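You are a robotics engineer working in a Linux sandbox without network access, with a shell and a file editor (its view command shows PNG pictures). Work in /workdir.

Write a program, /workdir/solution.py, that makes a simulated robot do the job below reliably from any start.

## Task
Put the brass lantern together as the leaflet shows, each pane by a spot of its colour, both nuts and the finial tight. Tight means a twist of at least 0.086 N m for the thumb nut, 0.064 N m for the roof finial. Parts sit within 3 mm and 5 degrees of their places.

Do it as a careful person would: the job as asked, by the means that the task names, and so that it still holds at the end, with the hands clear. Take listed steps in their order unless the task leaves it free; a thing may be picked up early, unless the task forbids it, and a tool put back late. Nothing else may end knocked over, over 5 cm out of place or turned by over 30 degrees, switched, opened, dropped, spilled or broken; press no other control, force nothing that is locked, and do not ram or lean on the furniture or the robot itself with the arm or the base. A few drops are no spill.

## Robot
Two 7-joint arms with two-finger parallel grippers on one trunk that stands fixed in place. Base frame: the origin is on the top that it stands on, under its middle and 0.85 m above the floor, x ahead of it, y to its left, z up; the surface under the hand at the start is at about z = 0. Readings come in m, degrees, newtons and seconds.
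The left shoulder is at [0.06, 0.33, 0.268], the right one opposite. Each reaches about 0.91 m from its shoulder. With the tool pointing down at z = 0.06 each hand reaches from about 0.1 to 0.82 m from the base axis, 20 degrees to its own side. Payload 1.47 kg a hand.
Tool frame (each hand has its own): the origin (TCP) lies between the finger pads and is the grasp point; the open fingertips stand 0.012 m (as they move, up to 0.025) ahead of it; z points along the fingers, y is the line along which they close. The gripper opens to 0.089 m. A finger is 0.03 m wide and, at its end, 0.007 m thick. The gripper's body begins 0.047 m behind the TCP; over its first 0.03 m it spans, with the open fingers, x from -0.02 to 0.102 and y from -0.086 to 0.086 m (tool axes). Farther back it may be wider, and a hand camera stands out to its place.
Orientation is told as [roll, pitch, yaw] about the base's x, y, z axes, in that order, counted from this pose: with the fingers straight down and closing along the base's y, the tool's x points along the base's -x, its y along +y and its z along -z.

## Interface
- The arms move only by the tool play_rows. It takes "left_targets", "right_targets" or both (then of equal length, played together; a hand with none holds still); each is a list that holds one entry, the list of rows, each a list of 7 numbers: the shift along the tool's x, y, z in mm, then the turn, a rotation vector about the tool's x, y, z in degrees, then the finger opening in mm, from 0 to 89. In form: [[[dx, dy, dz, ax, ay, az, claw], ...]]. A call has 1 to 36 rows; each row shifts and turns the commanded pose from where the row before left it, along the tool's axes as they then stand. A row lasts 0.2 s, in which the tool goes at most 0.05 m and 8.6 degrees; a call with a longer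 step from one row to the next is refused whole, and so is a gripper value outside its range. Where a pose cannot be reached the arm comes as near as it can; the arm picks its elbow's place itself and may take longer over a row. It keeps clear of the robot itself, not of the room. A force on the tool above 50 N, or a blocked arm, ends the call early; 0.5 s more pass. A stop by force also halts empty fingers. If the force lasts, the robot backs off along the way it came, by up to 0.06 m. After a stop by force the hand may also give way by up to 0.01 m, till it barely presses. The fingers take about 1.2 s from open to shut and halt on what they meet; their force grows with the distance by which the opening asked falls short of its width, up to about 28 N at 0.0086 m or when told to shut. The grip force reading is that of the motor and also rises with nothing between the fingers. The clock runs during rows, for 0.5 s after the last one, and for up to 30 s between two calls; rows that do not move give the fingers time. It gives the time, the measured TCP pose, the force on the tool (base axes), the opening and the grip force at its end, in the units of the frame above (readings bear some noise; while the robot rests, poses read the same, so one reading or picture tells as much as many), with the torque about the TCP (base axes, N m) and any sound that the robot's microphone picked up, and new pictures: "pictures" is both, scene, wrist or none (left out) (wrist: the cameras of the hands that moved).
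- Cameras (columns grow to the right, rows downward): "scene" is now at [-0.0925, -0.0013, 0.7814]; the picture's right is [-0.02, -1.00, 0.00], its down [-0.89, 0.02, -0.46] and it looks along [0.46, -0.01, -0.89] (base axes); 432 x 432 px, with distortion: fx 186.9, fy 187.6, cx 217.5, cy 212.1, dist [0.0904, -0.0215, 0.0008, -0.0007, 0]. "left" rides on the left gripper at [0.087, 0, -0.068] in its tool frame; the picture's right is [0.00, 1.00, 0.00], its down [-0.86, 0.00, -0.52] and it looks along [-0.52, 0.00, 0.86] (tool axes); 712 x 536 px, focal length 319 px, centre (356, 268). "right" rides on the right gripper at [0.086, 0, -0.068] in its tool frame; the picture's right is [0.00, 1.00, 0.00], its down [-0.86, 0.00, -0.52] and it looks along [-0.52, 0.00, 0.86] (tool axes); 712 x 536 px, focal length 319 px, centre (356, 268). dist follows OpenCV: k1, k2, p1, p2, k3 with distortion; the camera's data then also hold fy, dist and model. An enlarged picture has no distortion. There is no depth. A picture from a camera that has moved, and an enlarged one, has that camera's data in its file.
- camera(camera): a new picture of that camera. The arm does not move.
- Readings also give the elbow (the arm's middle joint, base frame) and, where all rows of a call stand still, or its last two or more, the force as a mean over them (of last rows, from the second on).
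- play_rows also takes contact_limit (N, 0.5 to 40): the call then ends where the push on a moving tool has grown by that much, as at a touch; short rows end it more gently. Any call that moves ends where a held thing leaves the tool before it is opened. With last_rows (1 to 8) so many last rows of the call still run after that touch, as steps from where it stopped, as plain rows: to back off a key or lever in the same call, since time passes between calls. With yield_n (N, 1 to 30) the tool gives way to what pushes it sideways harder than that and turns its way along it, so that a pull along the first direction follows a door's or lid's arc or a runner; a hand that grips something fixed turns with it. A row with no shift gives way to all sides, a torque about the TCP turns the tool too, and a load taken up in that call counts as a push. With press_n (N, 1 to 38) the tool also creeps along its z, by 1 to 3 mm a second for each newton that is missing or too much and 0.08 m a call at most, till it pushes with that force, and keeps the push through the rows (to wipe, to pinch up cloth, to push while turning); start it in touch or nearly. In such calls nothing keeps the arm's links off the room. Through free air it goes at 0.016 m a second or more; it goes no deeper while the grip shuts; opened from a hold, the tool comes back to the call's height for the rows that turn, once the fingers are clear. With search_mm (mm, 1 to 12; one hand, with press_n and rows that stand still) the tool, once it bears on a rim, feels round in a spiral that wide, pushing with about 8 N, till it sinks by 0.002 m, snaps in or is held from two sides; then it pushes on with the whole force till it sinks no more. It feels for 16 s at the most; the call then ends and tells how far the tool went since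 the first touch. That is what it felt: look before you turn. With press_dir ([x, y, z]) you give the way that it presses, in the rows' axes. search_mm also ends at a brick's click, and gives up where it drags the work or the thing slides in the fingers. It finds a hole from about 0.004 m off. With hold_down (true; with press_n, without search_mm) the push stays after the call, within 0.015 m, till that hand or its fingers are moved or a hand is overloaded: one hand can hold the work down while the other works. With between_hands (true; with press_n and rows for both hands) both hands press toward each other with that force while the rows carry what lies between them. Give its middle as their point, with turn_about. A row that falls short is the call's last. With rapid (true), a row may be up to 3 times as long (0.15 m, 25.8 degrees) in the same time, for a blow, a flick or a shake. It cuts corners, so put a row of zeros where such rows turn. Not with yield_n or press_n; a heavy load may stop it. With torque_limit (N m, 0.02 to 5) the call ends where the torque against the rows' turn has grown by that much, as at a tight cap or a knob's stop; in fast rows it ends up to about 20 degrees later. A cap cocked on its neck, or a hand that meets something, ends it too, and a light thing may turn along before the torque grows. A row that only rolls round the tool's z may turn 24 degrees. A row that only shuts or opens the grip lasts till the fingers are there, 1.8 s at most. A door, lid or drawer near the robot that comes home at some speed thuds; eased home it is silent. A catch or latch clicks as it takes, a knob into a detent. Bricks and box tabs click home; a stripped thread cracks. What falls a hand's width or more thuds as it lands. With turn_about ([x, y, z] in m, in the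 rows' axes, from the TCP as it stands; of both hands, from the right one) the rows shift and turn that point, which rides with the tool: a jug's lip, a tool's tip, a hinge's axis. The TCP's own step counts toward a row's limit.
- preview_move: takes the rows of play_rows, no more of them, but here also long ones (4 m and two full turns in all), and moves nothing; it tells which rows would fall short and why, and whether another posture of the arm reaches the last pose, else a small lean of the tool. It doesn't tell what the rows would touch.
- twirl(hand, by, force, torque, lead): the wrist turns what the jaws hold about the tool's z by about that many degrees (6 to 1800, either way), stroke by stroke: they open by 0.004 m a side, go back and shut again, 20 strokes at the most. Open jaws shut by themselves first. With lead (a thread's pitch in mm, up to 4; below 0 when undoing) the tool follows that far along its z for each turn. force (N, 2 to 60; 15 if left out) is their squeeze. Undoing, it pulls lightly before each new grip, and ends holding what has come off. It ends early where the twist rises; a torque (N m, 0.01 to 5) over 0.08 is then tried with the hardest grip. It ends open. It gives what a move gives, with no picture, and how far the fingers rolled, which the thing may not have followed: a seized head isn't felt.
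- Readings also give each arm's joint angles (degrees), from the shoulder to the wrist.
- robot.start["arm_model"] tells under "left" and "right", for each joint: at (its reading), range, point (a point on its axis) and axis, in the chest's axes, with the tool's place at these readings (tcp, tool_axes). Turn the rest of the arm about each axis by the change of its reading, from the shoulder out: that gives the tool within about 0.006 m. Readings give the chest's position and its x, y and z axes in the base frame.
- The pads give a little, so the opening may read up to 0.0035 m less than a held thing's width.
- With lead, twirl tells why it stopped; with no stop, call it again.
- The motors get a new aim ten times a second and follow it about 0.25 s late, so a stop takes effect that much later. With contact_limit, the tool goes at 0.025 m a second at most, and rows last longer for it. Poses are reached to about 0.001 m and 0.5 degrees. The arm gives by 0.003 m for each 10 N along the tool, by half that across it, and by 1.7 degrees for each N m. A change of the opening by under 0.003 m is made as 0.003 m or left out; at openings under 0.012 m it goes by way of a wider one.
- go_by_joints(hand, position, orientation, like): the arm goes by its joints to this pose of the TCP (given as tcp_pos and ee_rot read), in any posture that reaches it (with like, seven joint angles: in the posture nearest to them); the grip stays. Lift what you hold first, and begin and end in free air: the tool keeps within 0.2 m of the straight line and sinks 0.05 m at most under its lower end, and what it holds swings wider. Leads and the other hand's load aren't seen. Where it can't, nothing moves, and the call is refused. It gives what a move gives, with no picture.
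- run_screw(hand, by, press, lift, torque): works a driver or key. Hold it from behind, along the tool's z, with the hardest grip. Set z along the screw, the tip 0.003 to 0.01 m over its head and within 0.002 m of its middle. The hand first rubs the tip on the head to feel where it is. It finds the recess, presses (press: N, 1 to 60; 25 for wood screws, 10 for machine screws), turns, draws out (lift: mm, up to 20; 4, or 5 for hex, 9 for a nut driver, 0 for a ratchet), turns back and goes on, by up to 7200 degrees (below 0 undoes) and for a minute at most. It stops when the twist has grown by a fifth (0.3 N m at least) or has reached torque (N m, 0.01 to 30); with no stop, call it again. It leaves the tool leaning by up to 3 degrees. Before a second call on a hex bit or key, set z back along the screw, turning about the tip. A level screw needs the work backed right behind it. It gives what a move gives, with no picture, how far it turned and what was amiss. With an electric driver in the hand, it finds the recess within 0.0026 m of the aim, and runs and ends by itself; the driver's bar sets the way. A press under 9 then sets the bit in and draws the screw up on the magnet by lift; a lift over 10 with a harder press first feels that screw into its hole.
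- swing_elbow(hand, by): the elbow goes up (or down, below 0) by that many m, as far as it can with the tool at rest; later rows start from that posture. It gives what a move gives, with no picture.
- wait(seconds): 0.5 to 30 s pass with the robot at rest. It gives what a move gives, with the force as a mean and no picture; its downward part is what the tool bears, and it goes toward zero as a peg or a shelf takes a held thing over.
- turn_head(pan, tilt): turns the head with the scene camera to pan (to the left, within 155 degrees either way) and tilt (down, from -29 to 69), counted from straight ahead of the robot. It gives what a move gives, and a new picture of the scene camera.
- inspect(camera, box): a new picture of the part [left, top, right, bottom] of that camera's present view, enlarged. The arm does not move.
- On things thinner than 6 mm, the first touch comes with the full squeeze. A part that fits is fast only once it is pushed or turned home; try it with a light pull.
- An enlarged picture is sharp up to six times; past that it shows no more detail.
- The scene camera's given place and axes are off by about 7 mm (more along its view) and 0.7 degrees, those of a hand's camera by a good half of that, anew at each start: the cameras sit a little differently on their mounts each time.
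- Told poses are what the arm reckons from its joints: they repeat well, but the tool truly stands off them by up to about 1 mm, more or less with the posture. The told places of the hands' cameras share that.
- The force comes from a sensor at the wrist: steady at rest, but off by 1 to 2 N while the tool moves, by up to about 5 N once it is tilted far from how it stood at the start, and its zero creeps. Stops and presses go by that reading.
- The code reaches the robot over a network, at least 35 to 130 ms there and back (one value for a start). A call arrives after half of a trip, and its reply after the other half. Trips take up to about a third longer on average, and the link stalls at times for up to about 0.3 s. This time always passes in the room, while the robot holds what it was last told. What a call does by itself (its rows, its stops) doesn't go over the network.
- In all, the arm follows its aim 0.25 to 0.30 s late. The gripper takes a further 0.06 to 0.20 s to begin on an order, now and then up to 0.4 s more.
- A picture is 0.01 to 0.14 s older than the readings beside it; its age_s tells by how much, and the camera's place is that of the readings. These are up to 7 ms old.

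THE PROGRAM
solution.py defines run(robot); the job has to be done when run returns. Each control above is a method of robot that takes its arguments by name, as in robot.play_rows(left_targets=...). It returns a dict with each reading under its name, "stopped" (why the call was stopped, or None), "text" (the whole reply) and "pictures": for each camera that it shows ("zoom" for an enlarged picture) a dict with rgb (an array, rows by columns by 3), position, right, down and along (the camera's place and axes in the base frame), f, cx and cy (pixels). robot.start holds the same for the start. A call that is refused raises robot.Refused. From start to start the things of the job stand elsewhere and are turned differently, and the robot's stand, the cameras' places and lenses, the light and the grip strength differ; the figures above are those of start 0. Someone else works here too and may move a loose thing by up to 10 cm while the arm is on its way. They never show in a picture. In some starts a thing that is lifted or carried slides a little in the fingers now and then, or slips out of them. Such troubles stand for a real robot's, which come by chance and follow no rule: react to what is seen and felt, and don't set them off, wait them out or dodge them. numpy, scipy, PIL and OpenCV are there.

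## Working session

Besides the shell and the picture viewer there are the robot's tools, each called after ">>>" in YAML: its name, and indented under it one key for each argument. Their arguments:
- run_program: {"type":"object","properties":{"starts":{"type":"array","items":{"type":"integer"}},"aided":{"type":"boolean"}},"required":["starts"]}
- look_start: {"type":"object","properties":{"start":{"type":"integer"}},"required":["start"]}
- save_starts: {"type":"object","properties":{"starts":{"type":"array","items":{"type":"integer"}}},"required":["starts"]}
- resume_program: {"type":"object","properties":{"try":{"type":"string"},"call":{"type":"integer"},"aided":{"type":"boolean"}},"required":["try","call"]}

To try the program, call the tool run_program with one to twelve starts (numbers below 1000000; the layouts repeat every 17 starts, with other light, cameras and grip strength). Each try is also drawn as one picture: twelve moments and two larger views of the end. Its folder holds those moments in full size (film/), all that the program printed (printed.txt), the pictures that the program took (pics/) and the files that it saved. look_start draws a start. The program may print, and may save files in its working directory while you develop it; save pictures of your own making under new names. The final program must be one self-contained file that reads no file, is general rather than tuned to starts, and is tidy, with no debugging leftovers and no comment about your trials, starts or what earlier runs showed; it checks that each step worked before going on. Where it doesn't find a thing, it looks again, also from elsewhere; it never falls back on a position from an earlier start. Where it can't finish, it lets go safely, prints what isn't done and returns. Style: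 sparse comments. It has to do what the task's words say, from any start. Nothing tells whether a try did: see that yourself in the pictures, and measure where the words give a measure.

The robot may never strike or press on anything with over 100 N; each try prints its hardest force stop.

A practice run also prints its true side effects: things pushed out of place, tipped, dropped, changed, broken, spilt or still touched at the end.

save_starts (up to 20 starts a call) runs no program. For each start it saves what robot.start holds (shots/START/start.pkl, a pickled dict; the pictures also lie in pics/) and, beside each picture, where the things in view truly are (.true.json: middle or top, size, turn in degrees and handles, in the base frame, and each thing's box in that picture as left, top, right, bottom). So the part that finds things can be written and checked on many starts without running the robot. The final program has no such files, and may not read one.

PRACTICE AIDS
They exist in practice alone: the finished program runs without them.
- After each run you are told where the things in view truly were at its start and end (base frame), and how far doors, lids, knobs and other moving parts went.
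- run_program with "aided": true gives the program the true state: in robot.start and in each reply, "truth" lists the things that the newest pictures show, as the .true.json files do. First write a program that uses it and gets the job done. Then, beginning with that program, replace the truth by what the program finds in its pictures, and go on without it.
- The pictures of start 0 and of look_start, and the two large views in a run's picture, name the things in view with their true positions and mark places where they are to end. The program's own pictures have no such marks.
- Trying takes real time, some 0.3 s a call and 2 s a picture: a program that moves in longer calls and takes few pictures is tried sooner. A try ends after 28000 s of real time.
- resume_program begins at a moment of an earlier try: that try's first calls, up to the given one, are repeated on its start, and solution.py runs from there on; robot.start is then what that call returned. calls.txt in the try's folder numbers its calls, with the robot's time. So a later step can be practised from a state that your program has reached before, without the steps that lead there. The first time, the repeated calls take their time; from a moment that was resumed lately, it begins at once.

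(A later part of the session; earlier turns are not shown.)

View /workdir/pics/a.png

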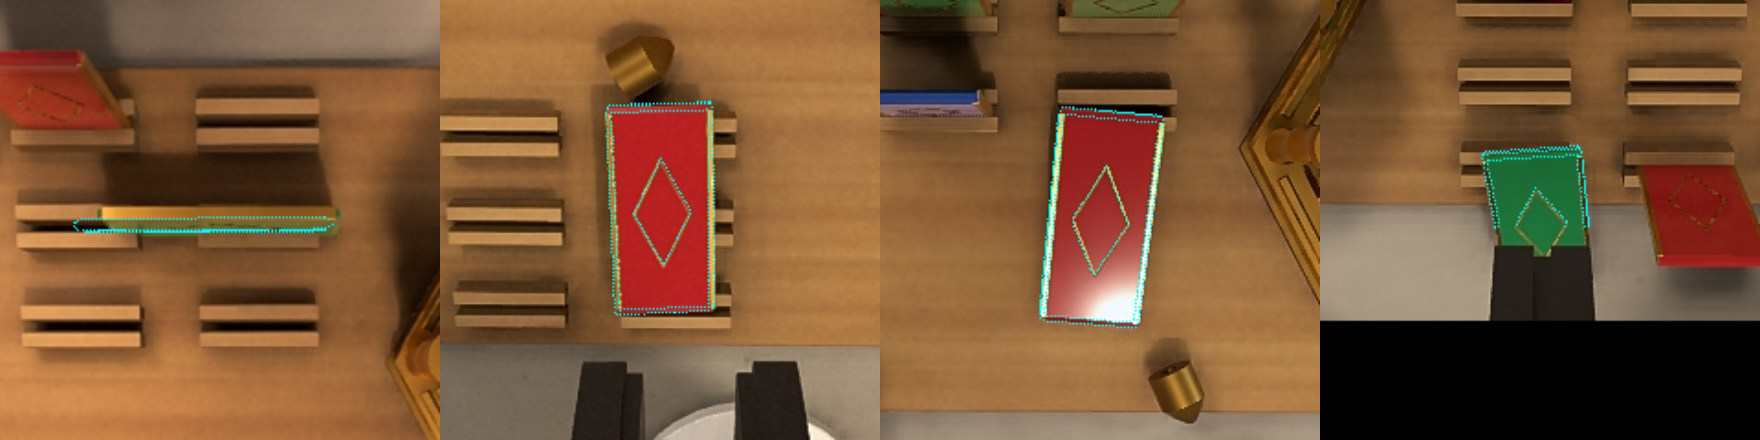

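```bash
cd /workdir/dev; ls; wc -l vis.py parts.py find.py arm.py plan.py job.py dbg.py
```

```text
__pycache__
arm.py
build.py
cal008.pkl
data.py
dbg.py
dims.py
ed.py
find.py
full.sh
job.py
kin0.py
lib0.py
mkstates.py
mont.py
old
parts.py
plan.py
res.sh
sb.sh
show.py
states
t_c.py
t_c2.py
t_dbg.py
t_find.py
t_flip.py
t_m2.py
t_mask.py
t_nut.py
t_nut2.py
t_pane.py
t_pane2.py
t_pane3.py
t_plan.py
t_prev.py
t_prev2.py
t_prev3.py
t_why.py
tf.sh
vis.py
  317 vis.py
  104 parts.py
  237 find.py
  207 arm.py
  199 plan.py
  625 job.py
   67 dbg.py
 1756 total
Racks: slot 5, rails 6 wide x 14 high x 50. Pane tapered 2.7x1.2 at BOTH ends (reversible). Pane slot in crown: +-1.5 mm in-plane.
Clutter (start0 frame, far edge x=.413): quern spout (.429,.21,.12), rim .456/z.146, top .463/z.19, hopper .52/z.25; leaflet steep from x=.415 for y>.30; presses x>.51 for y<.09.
```

```bash
cd /workdir/dev; cat job.py
```

```text
from plan import *

# ---------------------------------------------------------------- the job

OVERVIEW = [136, 0, 576, 331]
LOOKOUTS = [[(.36, .32, 12, 20), (.29, .08, 180, 10)], [(.29, .3, 180, 10), (.36, .1, 0, 20)]]
STEPS = [[CUP], [CANDLE], [COLUMN], [CROWN], PANES.values(), [ROOF], [NUT], [FINIAL]]
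HOVER, AHEAD = .02, .47
PATIENCE = 9


class Part:
    def __init__(self, kind):
        self.kind, self.pose, self.seat, self.rank = kind, None, None, 0
        self.handled = self.tight = False

    @property
    def cloud(self):
        return apply(self.pose, self.kind.shape.cloud)


class Load:
    """A part in a hand."""

    def __init__(self, arm, part, grasp):
        self.arm, self.part, self.grasp, self.origin, self.held = arm, part, grasp, part.pose, inv(grasp.pose)

    def hand_at(self, pose):
        return pose @ inv(self.held)


def canonical(kind, T):
    """The same placement, with a reversible part's top up and a round part's x axis as high as can be."""
    if kind.reversible and T[2, 2] < 0:
        T = T @ shift(z=kind.height) @ frame(DOWN)
    return T if kind.symmetry else T @ spin(heading(T[2]))


class Job:
    def __init__(self, robot):
        self.arms = [Arm(robot, 'left'), Arm(robot, 'right')]
        self.parts = [Part(kind) for kind in KIT]
        self.base = self.parts[0]
        self.base.seat = np.eye(4)
        self.board, self.busy, self.colours = None, None, None
        self.fixtures, self.shunned, self.intent, self.load = np.zeros((0, 3)), [], None, None
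        self.lookouts = itertools.cycle(LOOKOUTS)

    # ---- what is known

    def solids(self, *but):
        return [(p.kind.shape, p.pose) for p in self.parts if p.pose is not None and p not in but]

    def obstacles(self, *but):
        return np.vstack([self.fixtures, *(apply(T, shape.cloud) for shape, T in self.solids(*but))])

    def seated(self, *kinds):
        return [p for p in self.parts if p.seat is not None and (p.kind in kinds or not kinds)]

    def movable(self):
        return [p for p in self.parts if p.pose is not None and p.seat is None and not p.kind.symmetry]

    def move_lantern(self, part, pose):
        for p in self.seated():
            p.pose = pose @ inv(part.seat) @ p.seat

    # ---- moving about

    def travel(self, arm, T, load=np.zeros((0, 3))):
        """Take the hand, and the load points that ride with it, over everything to T."""
        self.employ(arm)
        body = np.vstack([hand_shape(round(arm.width / MM)).points, (.06, 0, -.3), load])
        ceiling = self.obstacles()[:, 2].max(initial=.13) + .025
        wall = self.board.pose[0, 3] + self.board.half[0] + .09 if self.board else AHEAD

        def extent(P, way):
            along = P[:3, 2] @ way
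            return P[:3, 3] @ way + (body[:, 2] * along + np.hypot(*body.T[:2]) * np.sqrt(max(1 - along ** 2, 0))).max()

        def aloft(P):
            return shift(min(wall - extent(P, [1, 0, 0]), 0), 0, max(ceiling + extent(P, -UP), 0)) @ P

        joints = arm.solve(T)
        top = None if joints is None else arm.way_up(T, joints, aloft(T)[2, 3])
        if not top or (last := arm.solve(aloft(top[0]), top[1])) is None:
            raise OutOfReach('the place is out of reach')
        arm.rise(aloft(arm.aim)[2, 3])
        with contextlib.suppress(OutOfReach):
            arm.line(aloft(arm.aim))
        for joints in np.linspace(arm.joints, last, int(np.abs(last - arm.joints)[:6].max() / .6) + 2)[1:-1]:
            with contextlib.suppress(OutOfReach):
                arm.jump(aloft(arm.forward(joints)[0]), joints)
        arm.jump(aloft(top[0]), last)
        if not arm.line(top[0], T, pace=.005, touch=TOUCH):
            raise Setback('something is in the way')

    def employ(self, arm):
        """Get the other arm out of this one's way."""
        if self.busy not in (arm, None):
            self.rest(self.busy)
        self.busy = arm

    def rest(self, arm):
        self.busy = None
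        self.travel(arm, arm.rest)
        self.busy = None

    # ---- looking

    def overview(self):
        views, places = [], next(self.lookouts)
        for arm in self.arms:
            for x, y, yaw, pitch in places:
                self.travel(arm, frame(tool_axes(yaw * arm.side, pitch), (x, y * arm.side, .335)))
                views.append(arm.view(OVERVIEW))
                views[-1].arm = arm
        return views

    def calibrate(self, arm):
        """Work out how the hand's camera sits, from views of the base all round."""
        base, views = self.base, []
        for yaw, height in ((20, .27), (110, .21), (200, .27), (290, .21)):
            R = tool_axes(arm.side * (yaw - 30))
            self.travel(arm, frame(R, np.r_[base.pose[:2, 3], height] - .03 * R[:, 0]))
            views.append(arm.zoom(base.cloud, 2 * MM))
        for reach in (10 * MM, 2 * MM):
            fits = [fit(BASE.shape, base.pose, [view], spread(6, 2), reach, self.solids(base)) for view in views]
            seen = [inv(view.pose) @ f.pose for view, f in zip(views, fits)]

            def misfit(x):
                mount, pose = twist(x[:6]), base.pose @ twist(x[6:])
                points = apply(pose, BASE.shape.cloud)
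                return np.concatenate([x[:6] / spread(4, .5), [(self.board.level(points) - points[:, 2]).max() / (.2 * MM)],
                                       *(untwist(inv(pose) @ view.told @ mount @ T) / spread(.5, .15)
                                         for view, T in zip(views, seen))])
            result = least_squares(misfit, np.zeros(12), x_scale=MM)
            arm.mount, base.pose = twist(result.x[:6]), base.pose @ twist(result.x[6:])
            for view in views:
                view.pose = view.told @ arm.mount
        log('calib', arm.name, result.x[:6] / spread(1, 1), base.pose[:3, 3], [round(f.share, 2) for f in fits], np.abs(result.fun).max())
        if np.abs(result.fun).max() > 6 or min(f.share for f in fits) < .35:
            raise Setback('the base did not stay in place')
        base.pose = sixth(BASE, base.pose, views)

    def zone(self, margin):
        """The cells of the grid in which to look: on the board and round it, but for the robot's feet."""
        feet = [np.linalg.norm(GRID - arm.shoulder[:2], axis=2) > .075 for arm in self.arms]
        return np.all([*feet, self.board.inside(np.dstack([GRID, GRID[..., 0]])) > -margin], axis=0)

    def still_there(self, kind, pose, views, others):
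        """The pose at which these views show a thing, if that is about where it was."""
        T, share, _ = refine(kind, [pose], views, others, self.board.level, 4 * kind.large)
        match = agreement(kind, T, views, [evidence(view, kind.paint, others) for view in views])
        return T if share * match > .2 and near(T @ shift(*kind.middle), pose @ shift(*kind.middle), .01) else None

    def search(self, views):
        """Check everything against these views and look for what is not where it was."""
        log('views', views=views)
        solids = [placed(solid, part.seat) for part in self.seated() for solid in part.kind.shape.solids]
        yaw = heading(self.base.pose[:3, 0])
        lantern = Kind('lantern', solids, [[turn(UP, yaw + a) for a in range(-30, 31, 6)]], symmetry=180)
        for part in self.parts:
            if part.pose is not None and part.seat is None:
                if self.still_there(part.kind, part.pose, views, self.solids(part)) is None:
                    part.pose = None
        loose = self.solids(*self.seated())
        T = self.still_there(lantern, self.base.pose, views, loose)
        for _, T in [(lantern, T)] if T is not None else find([lantern], views, self.board, loose, self.zone(.1)):
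            if not near(T, self.base.pose, 3 * MM, 2):
                log('lantern moved', T[:3, 3], heading(T[:3, 0]) - yaw)
                self.move_lantern(self.base, T)
        lost = [part for part in self.parts if part.pose is None]
        for kind, T in find([part.kind for part in lost], views, self.board, self.solids(), self.zone(.18)):
            next(p for p in lost if p.kind is kind and p.pose is None).pose = canonical(kind, T)
        log('search', [(p.kind.name, None if p.pose is None else (apply(p.pose, p.kind.middle).round(3).tolist(), round(angle(p.pose[:3, 2], UP)), round(heading(p.pose[:3, 0])))) for p in lost if len(lost) < 9 or p.pose is None or p.pose[2, 2] < .995])

    def look_into_lantern(self, part):
        """See whether a lost part has dropped into a seat."""
        arm, kind, views = min(self.arms, key=lambda a: abs(a.shoulder[1] - self.base.pose[1, 3])), part.kind, []
        for yaw in (90, 210):
            R = tool_axes(yaw * arm.side)
            self.travel(arm, frame(R, np.r_[self.base.pose[:2, 3], .26] - .03 * R[:, 0]))
            views.append(self.sight_lantern(arm))
        proud, fits = THREAD * (kind in TORQUES), []
        for seat, _ in self.seats(kind):
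            prior = spread((1, 1, .7 + proud / MM), 1)
            fits.append((fit(kind.shape, self.base.pose @ seat @ shift(z=proud), views, prior, 3 * MM, self.solids()), seat))
        found, seat = max(fits, key=lambda pair: pair[0].share)
        log('into', kind.name, [f.share for f, _ in fits], show=(views[0], kind.shape, found.pose))
        if found.share > .42:
            part.pose, part.seat = found.pose, seat

    def take_stock(self):
        self.put_back()
        self.search(self.overview())
        step = next(step for step in STEPS if self.unfinished()[0].kind in step)
        for part in self.parts:
            if part.pose is None and part.kind in step and part.handled:
                self.look_into_lantern(part)

    def get_ready(self):
        for arm in self.arms:
            self.rest(arm)
        views = self.overview()
        self.board = Board(views)
        found = find([BASE], views[1::2], self.board, [], self.zone(.08))
        if not found:
            raise Setback('the base is nowhere to be seen')
        self.base.pose = found[0][1]
        for arm in self.arms[::-1]:
            self.calibrate(arm)
        for view in views:
            view.pose = view.told @ view.arm.mount
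        self.board = Board(views)
        self.search(views)
        self.colours = self.spot_colours(views)
        self.fixtures = self.find_fixtures()
        log('board', self.board.pose[:2, 3], self.board.half, self.colours)

    def spot_colours(self, views):
        """The colour of the spot by each side of the base; facing sides share one."""
        votes = np.zeros((3, 3))
        for k, view in itertools.product(range(6), views):
            points = apply(self.base.pose @ side(k) @ shift(SPOT_CIRCLE), circle(4, 16)[0])
            x, y = view.project(points[view.shows(points)]).round().astype(int).T
            votes[k % 3] += [view.masks[colour][y, x].sum() for colour in COLOURS]
        order = max(itertools.permutations(range(3)), key=lambda order: votes[range(3), order].sum())
        return [COLOURS[i] for i in order] * 2

    def find_fixtures(self):
        """Points of the board's rim, of the racks under the panes and of the rails under the crown."""
        corners = self.board.half * [[1, 1], [1, -1], [-1, -1], [-1, 1], [1, 1]]
        rim = np.vstack([np.linspace(a, b, 150) for a, b in zip(corners, corners[1:])])
        points = [apply(self.board.pose, np.c_[rim, np.full(len(rim), BOARD_TOP - 2 * MM)])]
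        for part in self.parts:
            if part.pose is not None and part.kind in PANES.values():
                points.append(apply(part.pose, RACK.cloud))
            if part.pose is not None and part.kind is CROWN:
                points.append(apply(frame(self.board.pose[:3, :3], part.pose[:3, 3]), RAILS.cloud))
        return np.vstack(points)

    def sight(self, arm, part, views=()):
        """Measure a loose part anew from where the hand is; returns the view."""
        view, others = arm.zoom(part.cloud), self.solids(part)
        T, share, _ = refine(part.kind, [part.pose], [view, *views], others, self.board.level, 5)
        if racked(part.kind, T):
            T = pane_ends(part.kind, T, view, spread((8, .01, .01), .01), foot=False)
        match = agreement(part.kind, T, [view], [evidence(view, part.kind.paint, others)])
        log('sight', part.kind.name, apply(T, part.kind.middle), 'd', apply(T, part.kind.middle) - apply(part.pose, part.kind.middle), 'tilt', angle(T[:3, 2], UP), share, match, show=(view, part.kind.shape, T))
        if share * (1 + match) < .55:
            raise Setback(f'the {part.kind.name} is not where it was')
        part.pose = T
        return view

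    def sight_lantern(self, arm, blockers=()):
        """Measure the lantern anew by its uppermost large part."""
        anchor = [p for kind in (BASE, CROWN, ROOF) for p in self.seated(kind)][-1]
        view = arm.zoom(anchor.cloud, 2 * MM)

        def measure(step):
            return fit(anchor.kind.shape, anchor.pose @ step, [view], spread((4, 4, 1), (.2, .2, 2)), 5 * MM,
                       [*self.solids(anchor), *blockers])

        T, share, _ = found = measure(np.eye(4))
        if share < .45:
            steps = [shift(x * MM, y * MM) @ spin(a) for x in (-4, 4) for y in (-4, 4) for a in (-6, 0, 6)]
            T, share, _ = best([found, *map(measure, steps)])
        log('lantern', anchor.kind.name, T[:3, 3], 'd', untwist(inv(anchor.pose) @ T) / spread(1, 1), share, show=(view, anchor.kind.shape, T))
        if share < .35:
            raise Setback('the lantern is not where it was')
        self.move_lantern(anchor, T)
        return view

    def sight_hold(self, load):
        """Measure how a part sits in the hand, in which it may have slid; returns whether that could be told."""
        arm, kind, pads = load.arm, load.part.kind, shift(z=.015)
        T, prior = arm.pose @ load.held, spread((2, .7, 2), (3, 3, 2) if kind.large else (.7, 3, .5))
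        view = arm.zoom(apply(T, kind.shape.cloud), 6 * MM)
        if kind in PANES.values():
            T, prior = pane_ends(kind, T, view, spread((3, .01, 3), (.01, 3, .01))), spread((.01, 1, .01), (.4, .01, .4))

        def measure(step):
            start = arm.pose @ pads @ step @ inv(arm.pose @ pads) @ T
            return fit(kind.shape, start, [view], prior, 3 * MM, pivot=inv(start) @ arm.pose @ pads)

        found = measure(np.eye(4))
        if found.share < .55 and kind not in PANES.values():
            down, axis = -arm.pose[2, :3], [0, 0, 1] if kind is BASE else [0, 1, 0]
            steps = [frame(turn(axis, a), down * by * MM) for by in (0, 5, 10, 15) for a in (0, -7, 7)]
            found = best([found, *map(measure, steps[1:])])
        log('hold', kind.name, untwist(inv(arm.pose) @ found.pose @ load.grasp.pose) / spread(1, 1), found.share, arm.width, show=(view, kind.shape, found.pose))
        if found.share > .25:
            load.held = inv(arm.pose) @ found.pose
        return found.share > .25

    def sight_stud(self, load, top):
        """The pose at the tip of a threaded rod, measured past the part in the hand."""
< truncated lines 298-356 >
...(push[2] / 5, .7) or push[2] > 2 * TOUCH:
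                break
            step = shift(*unit(push[:2]) * .6 * MM)
            T = step @ T
            arm.line(step @ arm.aim)
        return short

    def set_down(self, load, goal):
        part, self.intent = load.part, (load.arm, goal @ load.grasp.pose)
        self.carry(load, shift(z=LIFT if part is self.base else .035) @ goal)
        entry = .016 if not self.sight_hold(load) or part.kind in PANES.values() else 4 * MM
        if self.lower(load, goal, entry) > max(entry, 6 * MM):
            raise Setback(f'there is no room for the {part.kind.name}')
        if .8 < goal[2, 2] < .999 and part.kind.lean:
            goal = self.board.rest(part.kind, align(goal[:3, 2], UP) @ goal[:3, :3], goal[:2, 3])
        part.pose = canonical(part.kind, goal)
        self.let_go(load.arm, load.grasp.width)

    def aim(self, load, seat, entry):
        """Bring a part over its seat and measure both."""
        arm, kind = load.arm, load.part.kind
        above = shift(z=entry + HOVER) @ self.base.pose @ seat
        self.intent = arm, self.base.pose @ seat @ load.grasp.pose
        if kind is ROOF:
            aside = shift(*load.hand_at(above)[:3, 0] * -.1) @ above
            self.carry(load, shift(z=.1) @ aside)
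            self.sight_lantern(arm, [(ROOF.shape, arm.pose @ load.held)])
            arm.line(load.hand_at(aside), load.hand_at(above), pace=.015)
        else:
            self.carry(load, shift(*(above - self.base.pose)[:2, 3] * .5 * (kind in PANES.values())) @ above)
        if not self.sight_hold(load):
            raise Setback(f'the {kind.name} has shifted in the fingers')
        if kind is not ROOF:
            arm.line(load.hand_at(above), pace=.01)
            self.sight_lantern(arm, [(kind.shape, arm.pose @ load.held)] * (kind in TORQUES))

    def insert(self, load, seat, entry):
        arm, part = load.arm, load.part
        for x, y in ((0, 0), (0, 0), (1, 0), (-1, 0), (0, 1), (0, -1)):
            self.aim(load, seat, entry)
            if self.lower(load, self.base.pose @ seat @ shift(x * MM, y * MM), entry) < 3 * MM:
                part.pose, part.seat = self.base.pose @ seat, seat
                return self.let_go(arm, load.grasp.width)
            arm.line(load.hand_at(shift(z=entry + HOVER) @ self.base.pose @ seat), pace=.008)
        raise Setback(f'the {part.kind.name} does not go in')

    def screw_on(self, load, seat, entry):
        """Feel a nut onto its rod, take it again squarely and tighten it."""
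        arm, part = load.arm, load.part
        for _ in range(3):
            self.aim(load, seat, entry)
            top = self.sight_stud(load, self.base.pose @ seat @ shift(z=entry))
            goal, slide = shift(z=THREAD - entry) @ top, entry - THREAD
            short = self.lower(load, goal, slide)
            if short > slide / 3:
                reply = arm.play([np.zeros(6)] * 5, press_n=6, search_mm=4)
                short = (arm.pose @ load.held - goal)[2, 3] - told(reply, 'sank') * 2 * MM
                log('feel', short / MM, reply.get(f'the {arm.name} tool went since the first touch'))
            if -THREAD < short < slide / 3:
                part.pose, part.seat, self.load = frame(goal[:3, :3], (arm.pose @ load.held)[:3, 3]), seat, None
                arm.fingers(load.grasp.opening)
                arm.line(part.pose @ load.grasp.pose, pace=.002)
                return self.tighten(arm, part)
            arm.line(load.hand_at(shift(z=HOVER) @ top), pace=.008)
        raise Setback(f'the {part.kind.name} does not go onto its thread')

    def tighten(self, arm, part):
        """Twirl the nut between the open fingers till it is tight, and see that it is down on its seat."""
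        kind = part.kind
        for _ in range(4):
            reply = arm.call('twirl', hand=arm.name, by=900, force=15, torque=TORQUES[kind], lead=PITCH)
            log('twirl', arm.pose[:3, 3], arm.width, {k: v for k, v in reply.items() if not k.startswith(('left', 'right', 'chest', 'head', 'text', 'pict'))})
            if reply['stopped']:
                break
        part.pose = frame(part.pose[:3, :3], np.r_[arm.pose[:2, 3], (self.base.pose @ part.seat)[2, 3]])
        self.let_go(arm, kind.width + 4 * MM)
        view = arm.zoom(part.cloud)
        T, share, _ = fit(kind.shape, part.pose, [view], spread((.7, .7, 4), .5), 5 * MM)
        log('tight', (T - part.pose)[:3, 3] / MM, share, show=(view, kind.shape, T))
        if not told(reply, 'torque asked') or share < .3 or T[2, 3] - part.pose[2, 3] > 3 * MM:
            raise Setback(f'the {kind.name} is not tight')
        part.tight = True

    # ---- deciding

    def seats(self, kind):
        """The free seats for a kind in the base's frame, each with the height above it at which it is entered."""
        if kind is COLUMN:
            seats = [(corner(k) @ shift(z=FLOOR), (ROD_TOP if k % 3 == 0 else SHORT_ROD_TOP) - FLOOR) for k in range(6)]
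        elif kind is NUT:
            seats = [(corner(k) @ shift(z=ROOF_SEAT + ROOF_PLATE), ROD_TOP - ROOF_SEAT - ROOF_PLATE) for k in (0, 3)]
        elif kind in PANES.values():
            seats = [(side(k) @ shift(PANE_CIRCLE, 0, FLOOR) @ spin(90), ROOF_SEAT - FLOOR)
                     for k in range(6) if self.colours[k] == kind.paint]
        else:
            z, top = {CUP: (FLOOR, FLOOR + 6 * MM), CANDLE: (FLOOR + 3.5 * MM, FLOOR + CUP.height),
                      CROWN: (CROWN_SEAT, ROD_TOP), ROOF: (ROOF_SEAT, ROD_TOP),
                      FINIAL: (ROOF_SEAT + NECK_TOP, ROOF_SEAT + STUD_TOP)}[kind]
            seats = [(shift(z=z), top - z)]
        return [(T, entry) for T, entry in seats if all(apart(T, p.seat)[0] > .01 for p in self.seated(kind))]

    def planner(self, *without):
        return Planner(self.arms, self.board, self.obstacles(*without), self.shunned, without[0].kind.tip if without else 0)

    def examine(self, part):
        """Close views of both ends of a part that does not stand upright."""
        if part.pose[2, 2] > .98:
            return []
        middle, planner = apply(part.pose, part.kind.middle), self.planner()
        screens = np.vstack([apply(T, shape.triangles) for shape, T in self.solids(part)
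                             if shape is BASE.shape or near(T, part.pose, .2)])
        options = []
        for arm, yaw, (pitch, aside) in itertools.product(self.arms, range(0, 360, 30), ((0, 0), (0, .05), (-15, .02))):
            R = tool_axes(yaw, pitch)
            T = frame(R, np.r_[middle[:2], planner.height] + aside * unit(R[:, 0] * [1, 1, 0]))
            eye = (T @ arm.camera)[:3, 3]
            cost = planner.hand_cost(T, arm.width, arm.width) + planner.reach(arm, T)[0] + (arm is not self.busy)
            options.append((cost + 10 * (hidden(eye, part.cloud[::5], screens).mean() + aside), arm, T, eye - middle))
        views, axis = [], unit(part.pose[:3, 0 if part.pose[2, 2] < -.98 else 2] * [1, 1, 0])
        for end in (axis, -axis):
            _, arm, T, _ = min(options, key=lambda o: o[0] + 12 * max(.35 - unit(o[3]) @ end, 0))
            self.intent = arm, T
            self.travel(arm, T)
            views.append(self.sight(arm, part, views))
        part.pose = canonical(part.kind, part.pose)
        return views

    def advance(self, part):
        """Bring a part to its seat, or else into a better position for that."""
        kind, views = part.kind, self.examine(part)
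        if part.seat is None:
            seats = [(T @ spin(a), entry) for T, entry in self.seats(kind) for a in range(0, 360, kind.symmetry or 15)]
        else:
            seats = [(inv(self.base.pose) @ part.pose, 0)]
        goals = [(0, self.base.pose @ T) for T, _ in seats]
        choice = part.pose[2, 2] > .7 and self.planner(part).pick(part, top_grasps(kind), lambda _: goals, self.busy)
        if not choice:
            return self.reposition(part, views)
        arm, grasp, index = choice
        log('plan seat', kind.name, arm.name, heading(-(part.pose @ grasp.pose)[:3, 0]), heading(-(goals[index][1] @ grasp.pose)[:3, 0]), 'tilt', angle(grasp.pose[:3, 2], -UP))
        if part.seat is None:
            (self.screw_on if kind in TORQUES else self.insert)(self.pick(arm, part, grasp, views), *seats[index])
        else:
            self.reach(arm, part, grasp)
            self.tighten(arm, part)

    def reposition(self, part, views, reserved=()):
        """Stand a part in a free place away from the reserved points, or else lay it where it can be stood up."""
        kind, planner = part.kind, self.planner(part)
        spots = [(cost + min(planner.access(frame(tool_axes(a), point + .03 * UP), kind.width) for a in range(0, 360, 90)),
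                  point) for cost, point in planner.spots(part.pose[:3, 3], reserved)]

        def standing(grasp):
            R = np.eye(3) if grasp.slope is None else turn(grasp.pose[:3, 1], -lean_for(kind, grasp.slope))
            return [(cost, shift(*(point - [0, 0, (kind.shape.points @ R[2]).min()])) @ spin(a) @ frame(R))
                    for cost, point in spots for a in range(0, 360, 20)]

        @functools.cache
        def lying():
            hand = shift(.03, 0, kind.height) @ frame(turn([0, 1, 0], -125))
            return [(cost + planner.access(T @ hand, kind.width), T) for cost, point in spots for a in range(0, 360, 30)
                    for T in [self.board.rest(kind, turn(UP, a) @ turn([0, 1, 0], -90), point[:2])]]

        def ways():
            if kind.symmetry or part.seat is not None:
                return
            if part.pose[2, 2] > .98:
                yield top_grasps(kind), standing
            grasps = side_grasps(kind, part.pose, self.board)
            yield [g for g in grasps if g.slope is not None], standing
            if part.pose[2, 2] < .98:
                yield (grasps + end_grasps(kind, part.pose, self.board),
                       lambda grasp: [(cost, T @ spin(-grasp.roll)) for cost, T in lying()])

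        for grasps, goals in ways():
            if choice := planner.pick(part, grasps, goals, self.busy):
                arm, grasp, index = choice
                log('plan move', kind.name, arm.name, grasp.slope, (part.pose @ grasp.pose)[:3, 2], goals(grasp)[index][1][:3, 3], goals(grasp)[index][1][:3, 2])
                part.rank -= .1
                return self.set_down(self.pick(arm, part, grasp, views), goals(grasp)[index][1])
        neighbours = [p for p in self.movable() if p.kind is not kind and near(p.pose, part.pose, .13)]
        if neighbours and not reserved:
            nearest = min(neighbours, key=lambda p: apart(p.pose, part.pose)[0])
            return self.reposition(nearest, self.examine(nearest), [circle(r, 0)[0] + part.pose[:3, 3] for r in (50, 100)])
        part.rank += 1
        raise Setback(f'there is no way to take the {kind.name}')

    def settle_base(self):
        """Move the base, or a part in its way, so that it comes to stand flat in the middle of the board."""
        base, R = self.base, align(self.base.pose[:3, 2], UP) @ self.base.pose[:3, :3]
        fixed = self.obstacles(base, *self.movable())
        fixed, sites = cKDTree(fixed[fixed[:, 2] > BOARD_TOP + MM, :2]), []
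        along = apply(inv(self.board.pose), base.pose[:3, 3])[1]
        for x, y in itertools.product((-.02, 0, .02), np.arange(-.15, .15, .005)):
            goal = frame(R, apply(self.board.pose, (x, along + y, BOARD_TOP)))
            swept = np.vstack([circle(r, 0, 36)[0] + point for r in (30, 60, 81)
                               for point in np.linspace(base.pose[:3, 3], goal[:3, 3], 8)[2:]])
            gap, tree = fixed.query(apply(goal, BASE.shape.cloud)[:, :2])[0].min(), cKDTree(swept[:, :2])
            blockers = [p for p in self.movable() if tree.query(p.cloud[:, :2])[0].min() < .012]
            cost = len(blockers) + 3 * max(1 - gap / .04, 0) + abs(y) / .1 + abs(x) / .04
            cost += 20 * (gap < .008) + 10 * (fixed.query(swept[:, :2])[0].min() < 2 * MM)
            sites.append((cost, goal, swept, blockers))
        _, goal, swept, blockers = min(sites, key=lambda site: site[0])
        if blockers:
            return self.reposition(blockers[0], self.examine(blockers[0]), [swept])
        choice = self.planner(base).pick(base, top_grasps(BASE), lambda _: [(0, goal)], self.busy)
        if not choice:
            base.rank += 1
            raise Setback('there is no way to take the base')
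        log('plan base', choice[0].name, goal[:3, 3])
        self.set_down(self.pick(choice[0], base, choice[1]), goal)
        self.sight_lantern(choice[0])

    def base_unsteady(self):
        pose = self.base.pose
        return len(self.seated()) == 1 and self.base.rank < 2 and (
            self.board.inside(pose[:3, 3]) < .075 or angle(pose[:3, 2], UP) > 2.5)

    def unfinished(self):
        """The parts still to be fitted, in the leaflet's order."""
        def rank(part):
            remote = min(np.linalg.norm((part.pose[:3, 3] - arm.shoulder)[:2]) for arm in self.arms) \
                if part.pose is not None else 0
            return part.seat is None, part.rank, -remote
        return [part for step in STEPS for part in sorted((p for p in self.parts if p.kind in step), key=rank)
                if part.seat is None or part.kind in TORQUES and not part.tight]

    def put_back(self):
        load = self.load
        if load and load.arm.holding:
            self.set_down(load, load.origin)
        self.load = None

    def assemble(self):
        setbacks, shaken = 0, False
        while self.unfinished() and setbacks < PATIENCE:
            try:
                part, self.intent = self.unfinished()[0], None
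                if self.colours is None:
                    self.get_ready()
                elif shaken:
                    self.take_stock()
                elif self.base_unsteady():
                    self.settle_base()
                elif part.pose is None:
                    raise Setback(f'the {part.kind.name} is nowhere to be seen')
                else:
                    self.advance(part)
                shaken = False
                log('SAVE')
            except Setback as trouble:
                print(f'setback: {trouble}')
                setbacks, shaken = setbacks + 1, True
                self.shunned += [self.intent] if self.intent else []

    def withdraw(self):
        """Put down what is still held and take the hands away."""
        for step in (self.put_back, *(functools.partial(self.rest, arm) for arm in self.arms if arm is self.busy)):
            try:
                step()
            except Setback as trouble:
                print(f'setback: {trouble}')


def run(robot):
    job = Job(robot)
    job.assemble()
    job.withdraw()
    left = [part.kind.name for part in job.unfinished()]
    print('not done: ' + ', '.join(left) if left else 'the lantern is together')
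```

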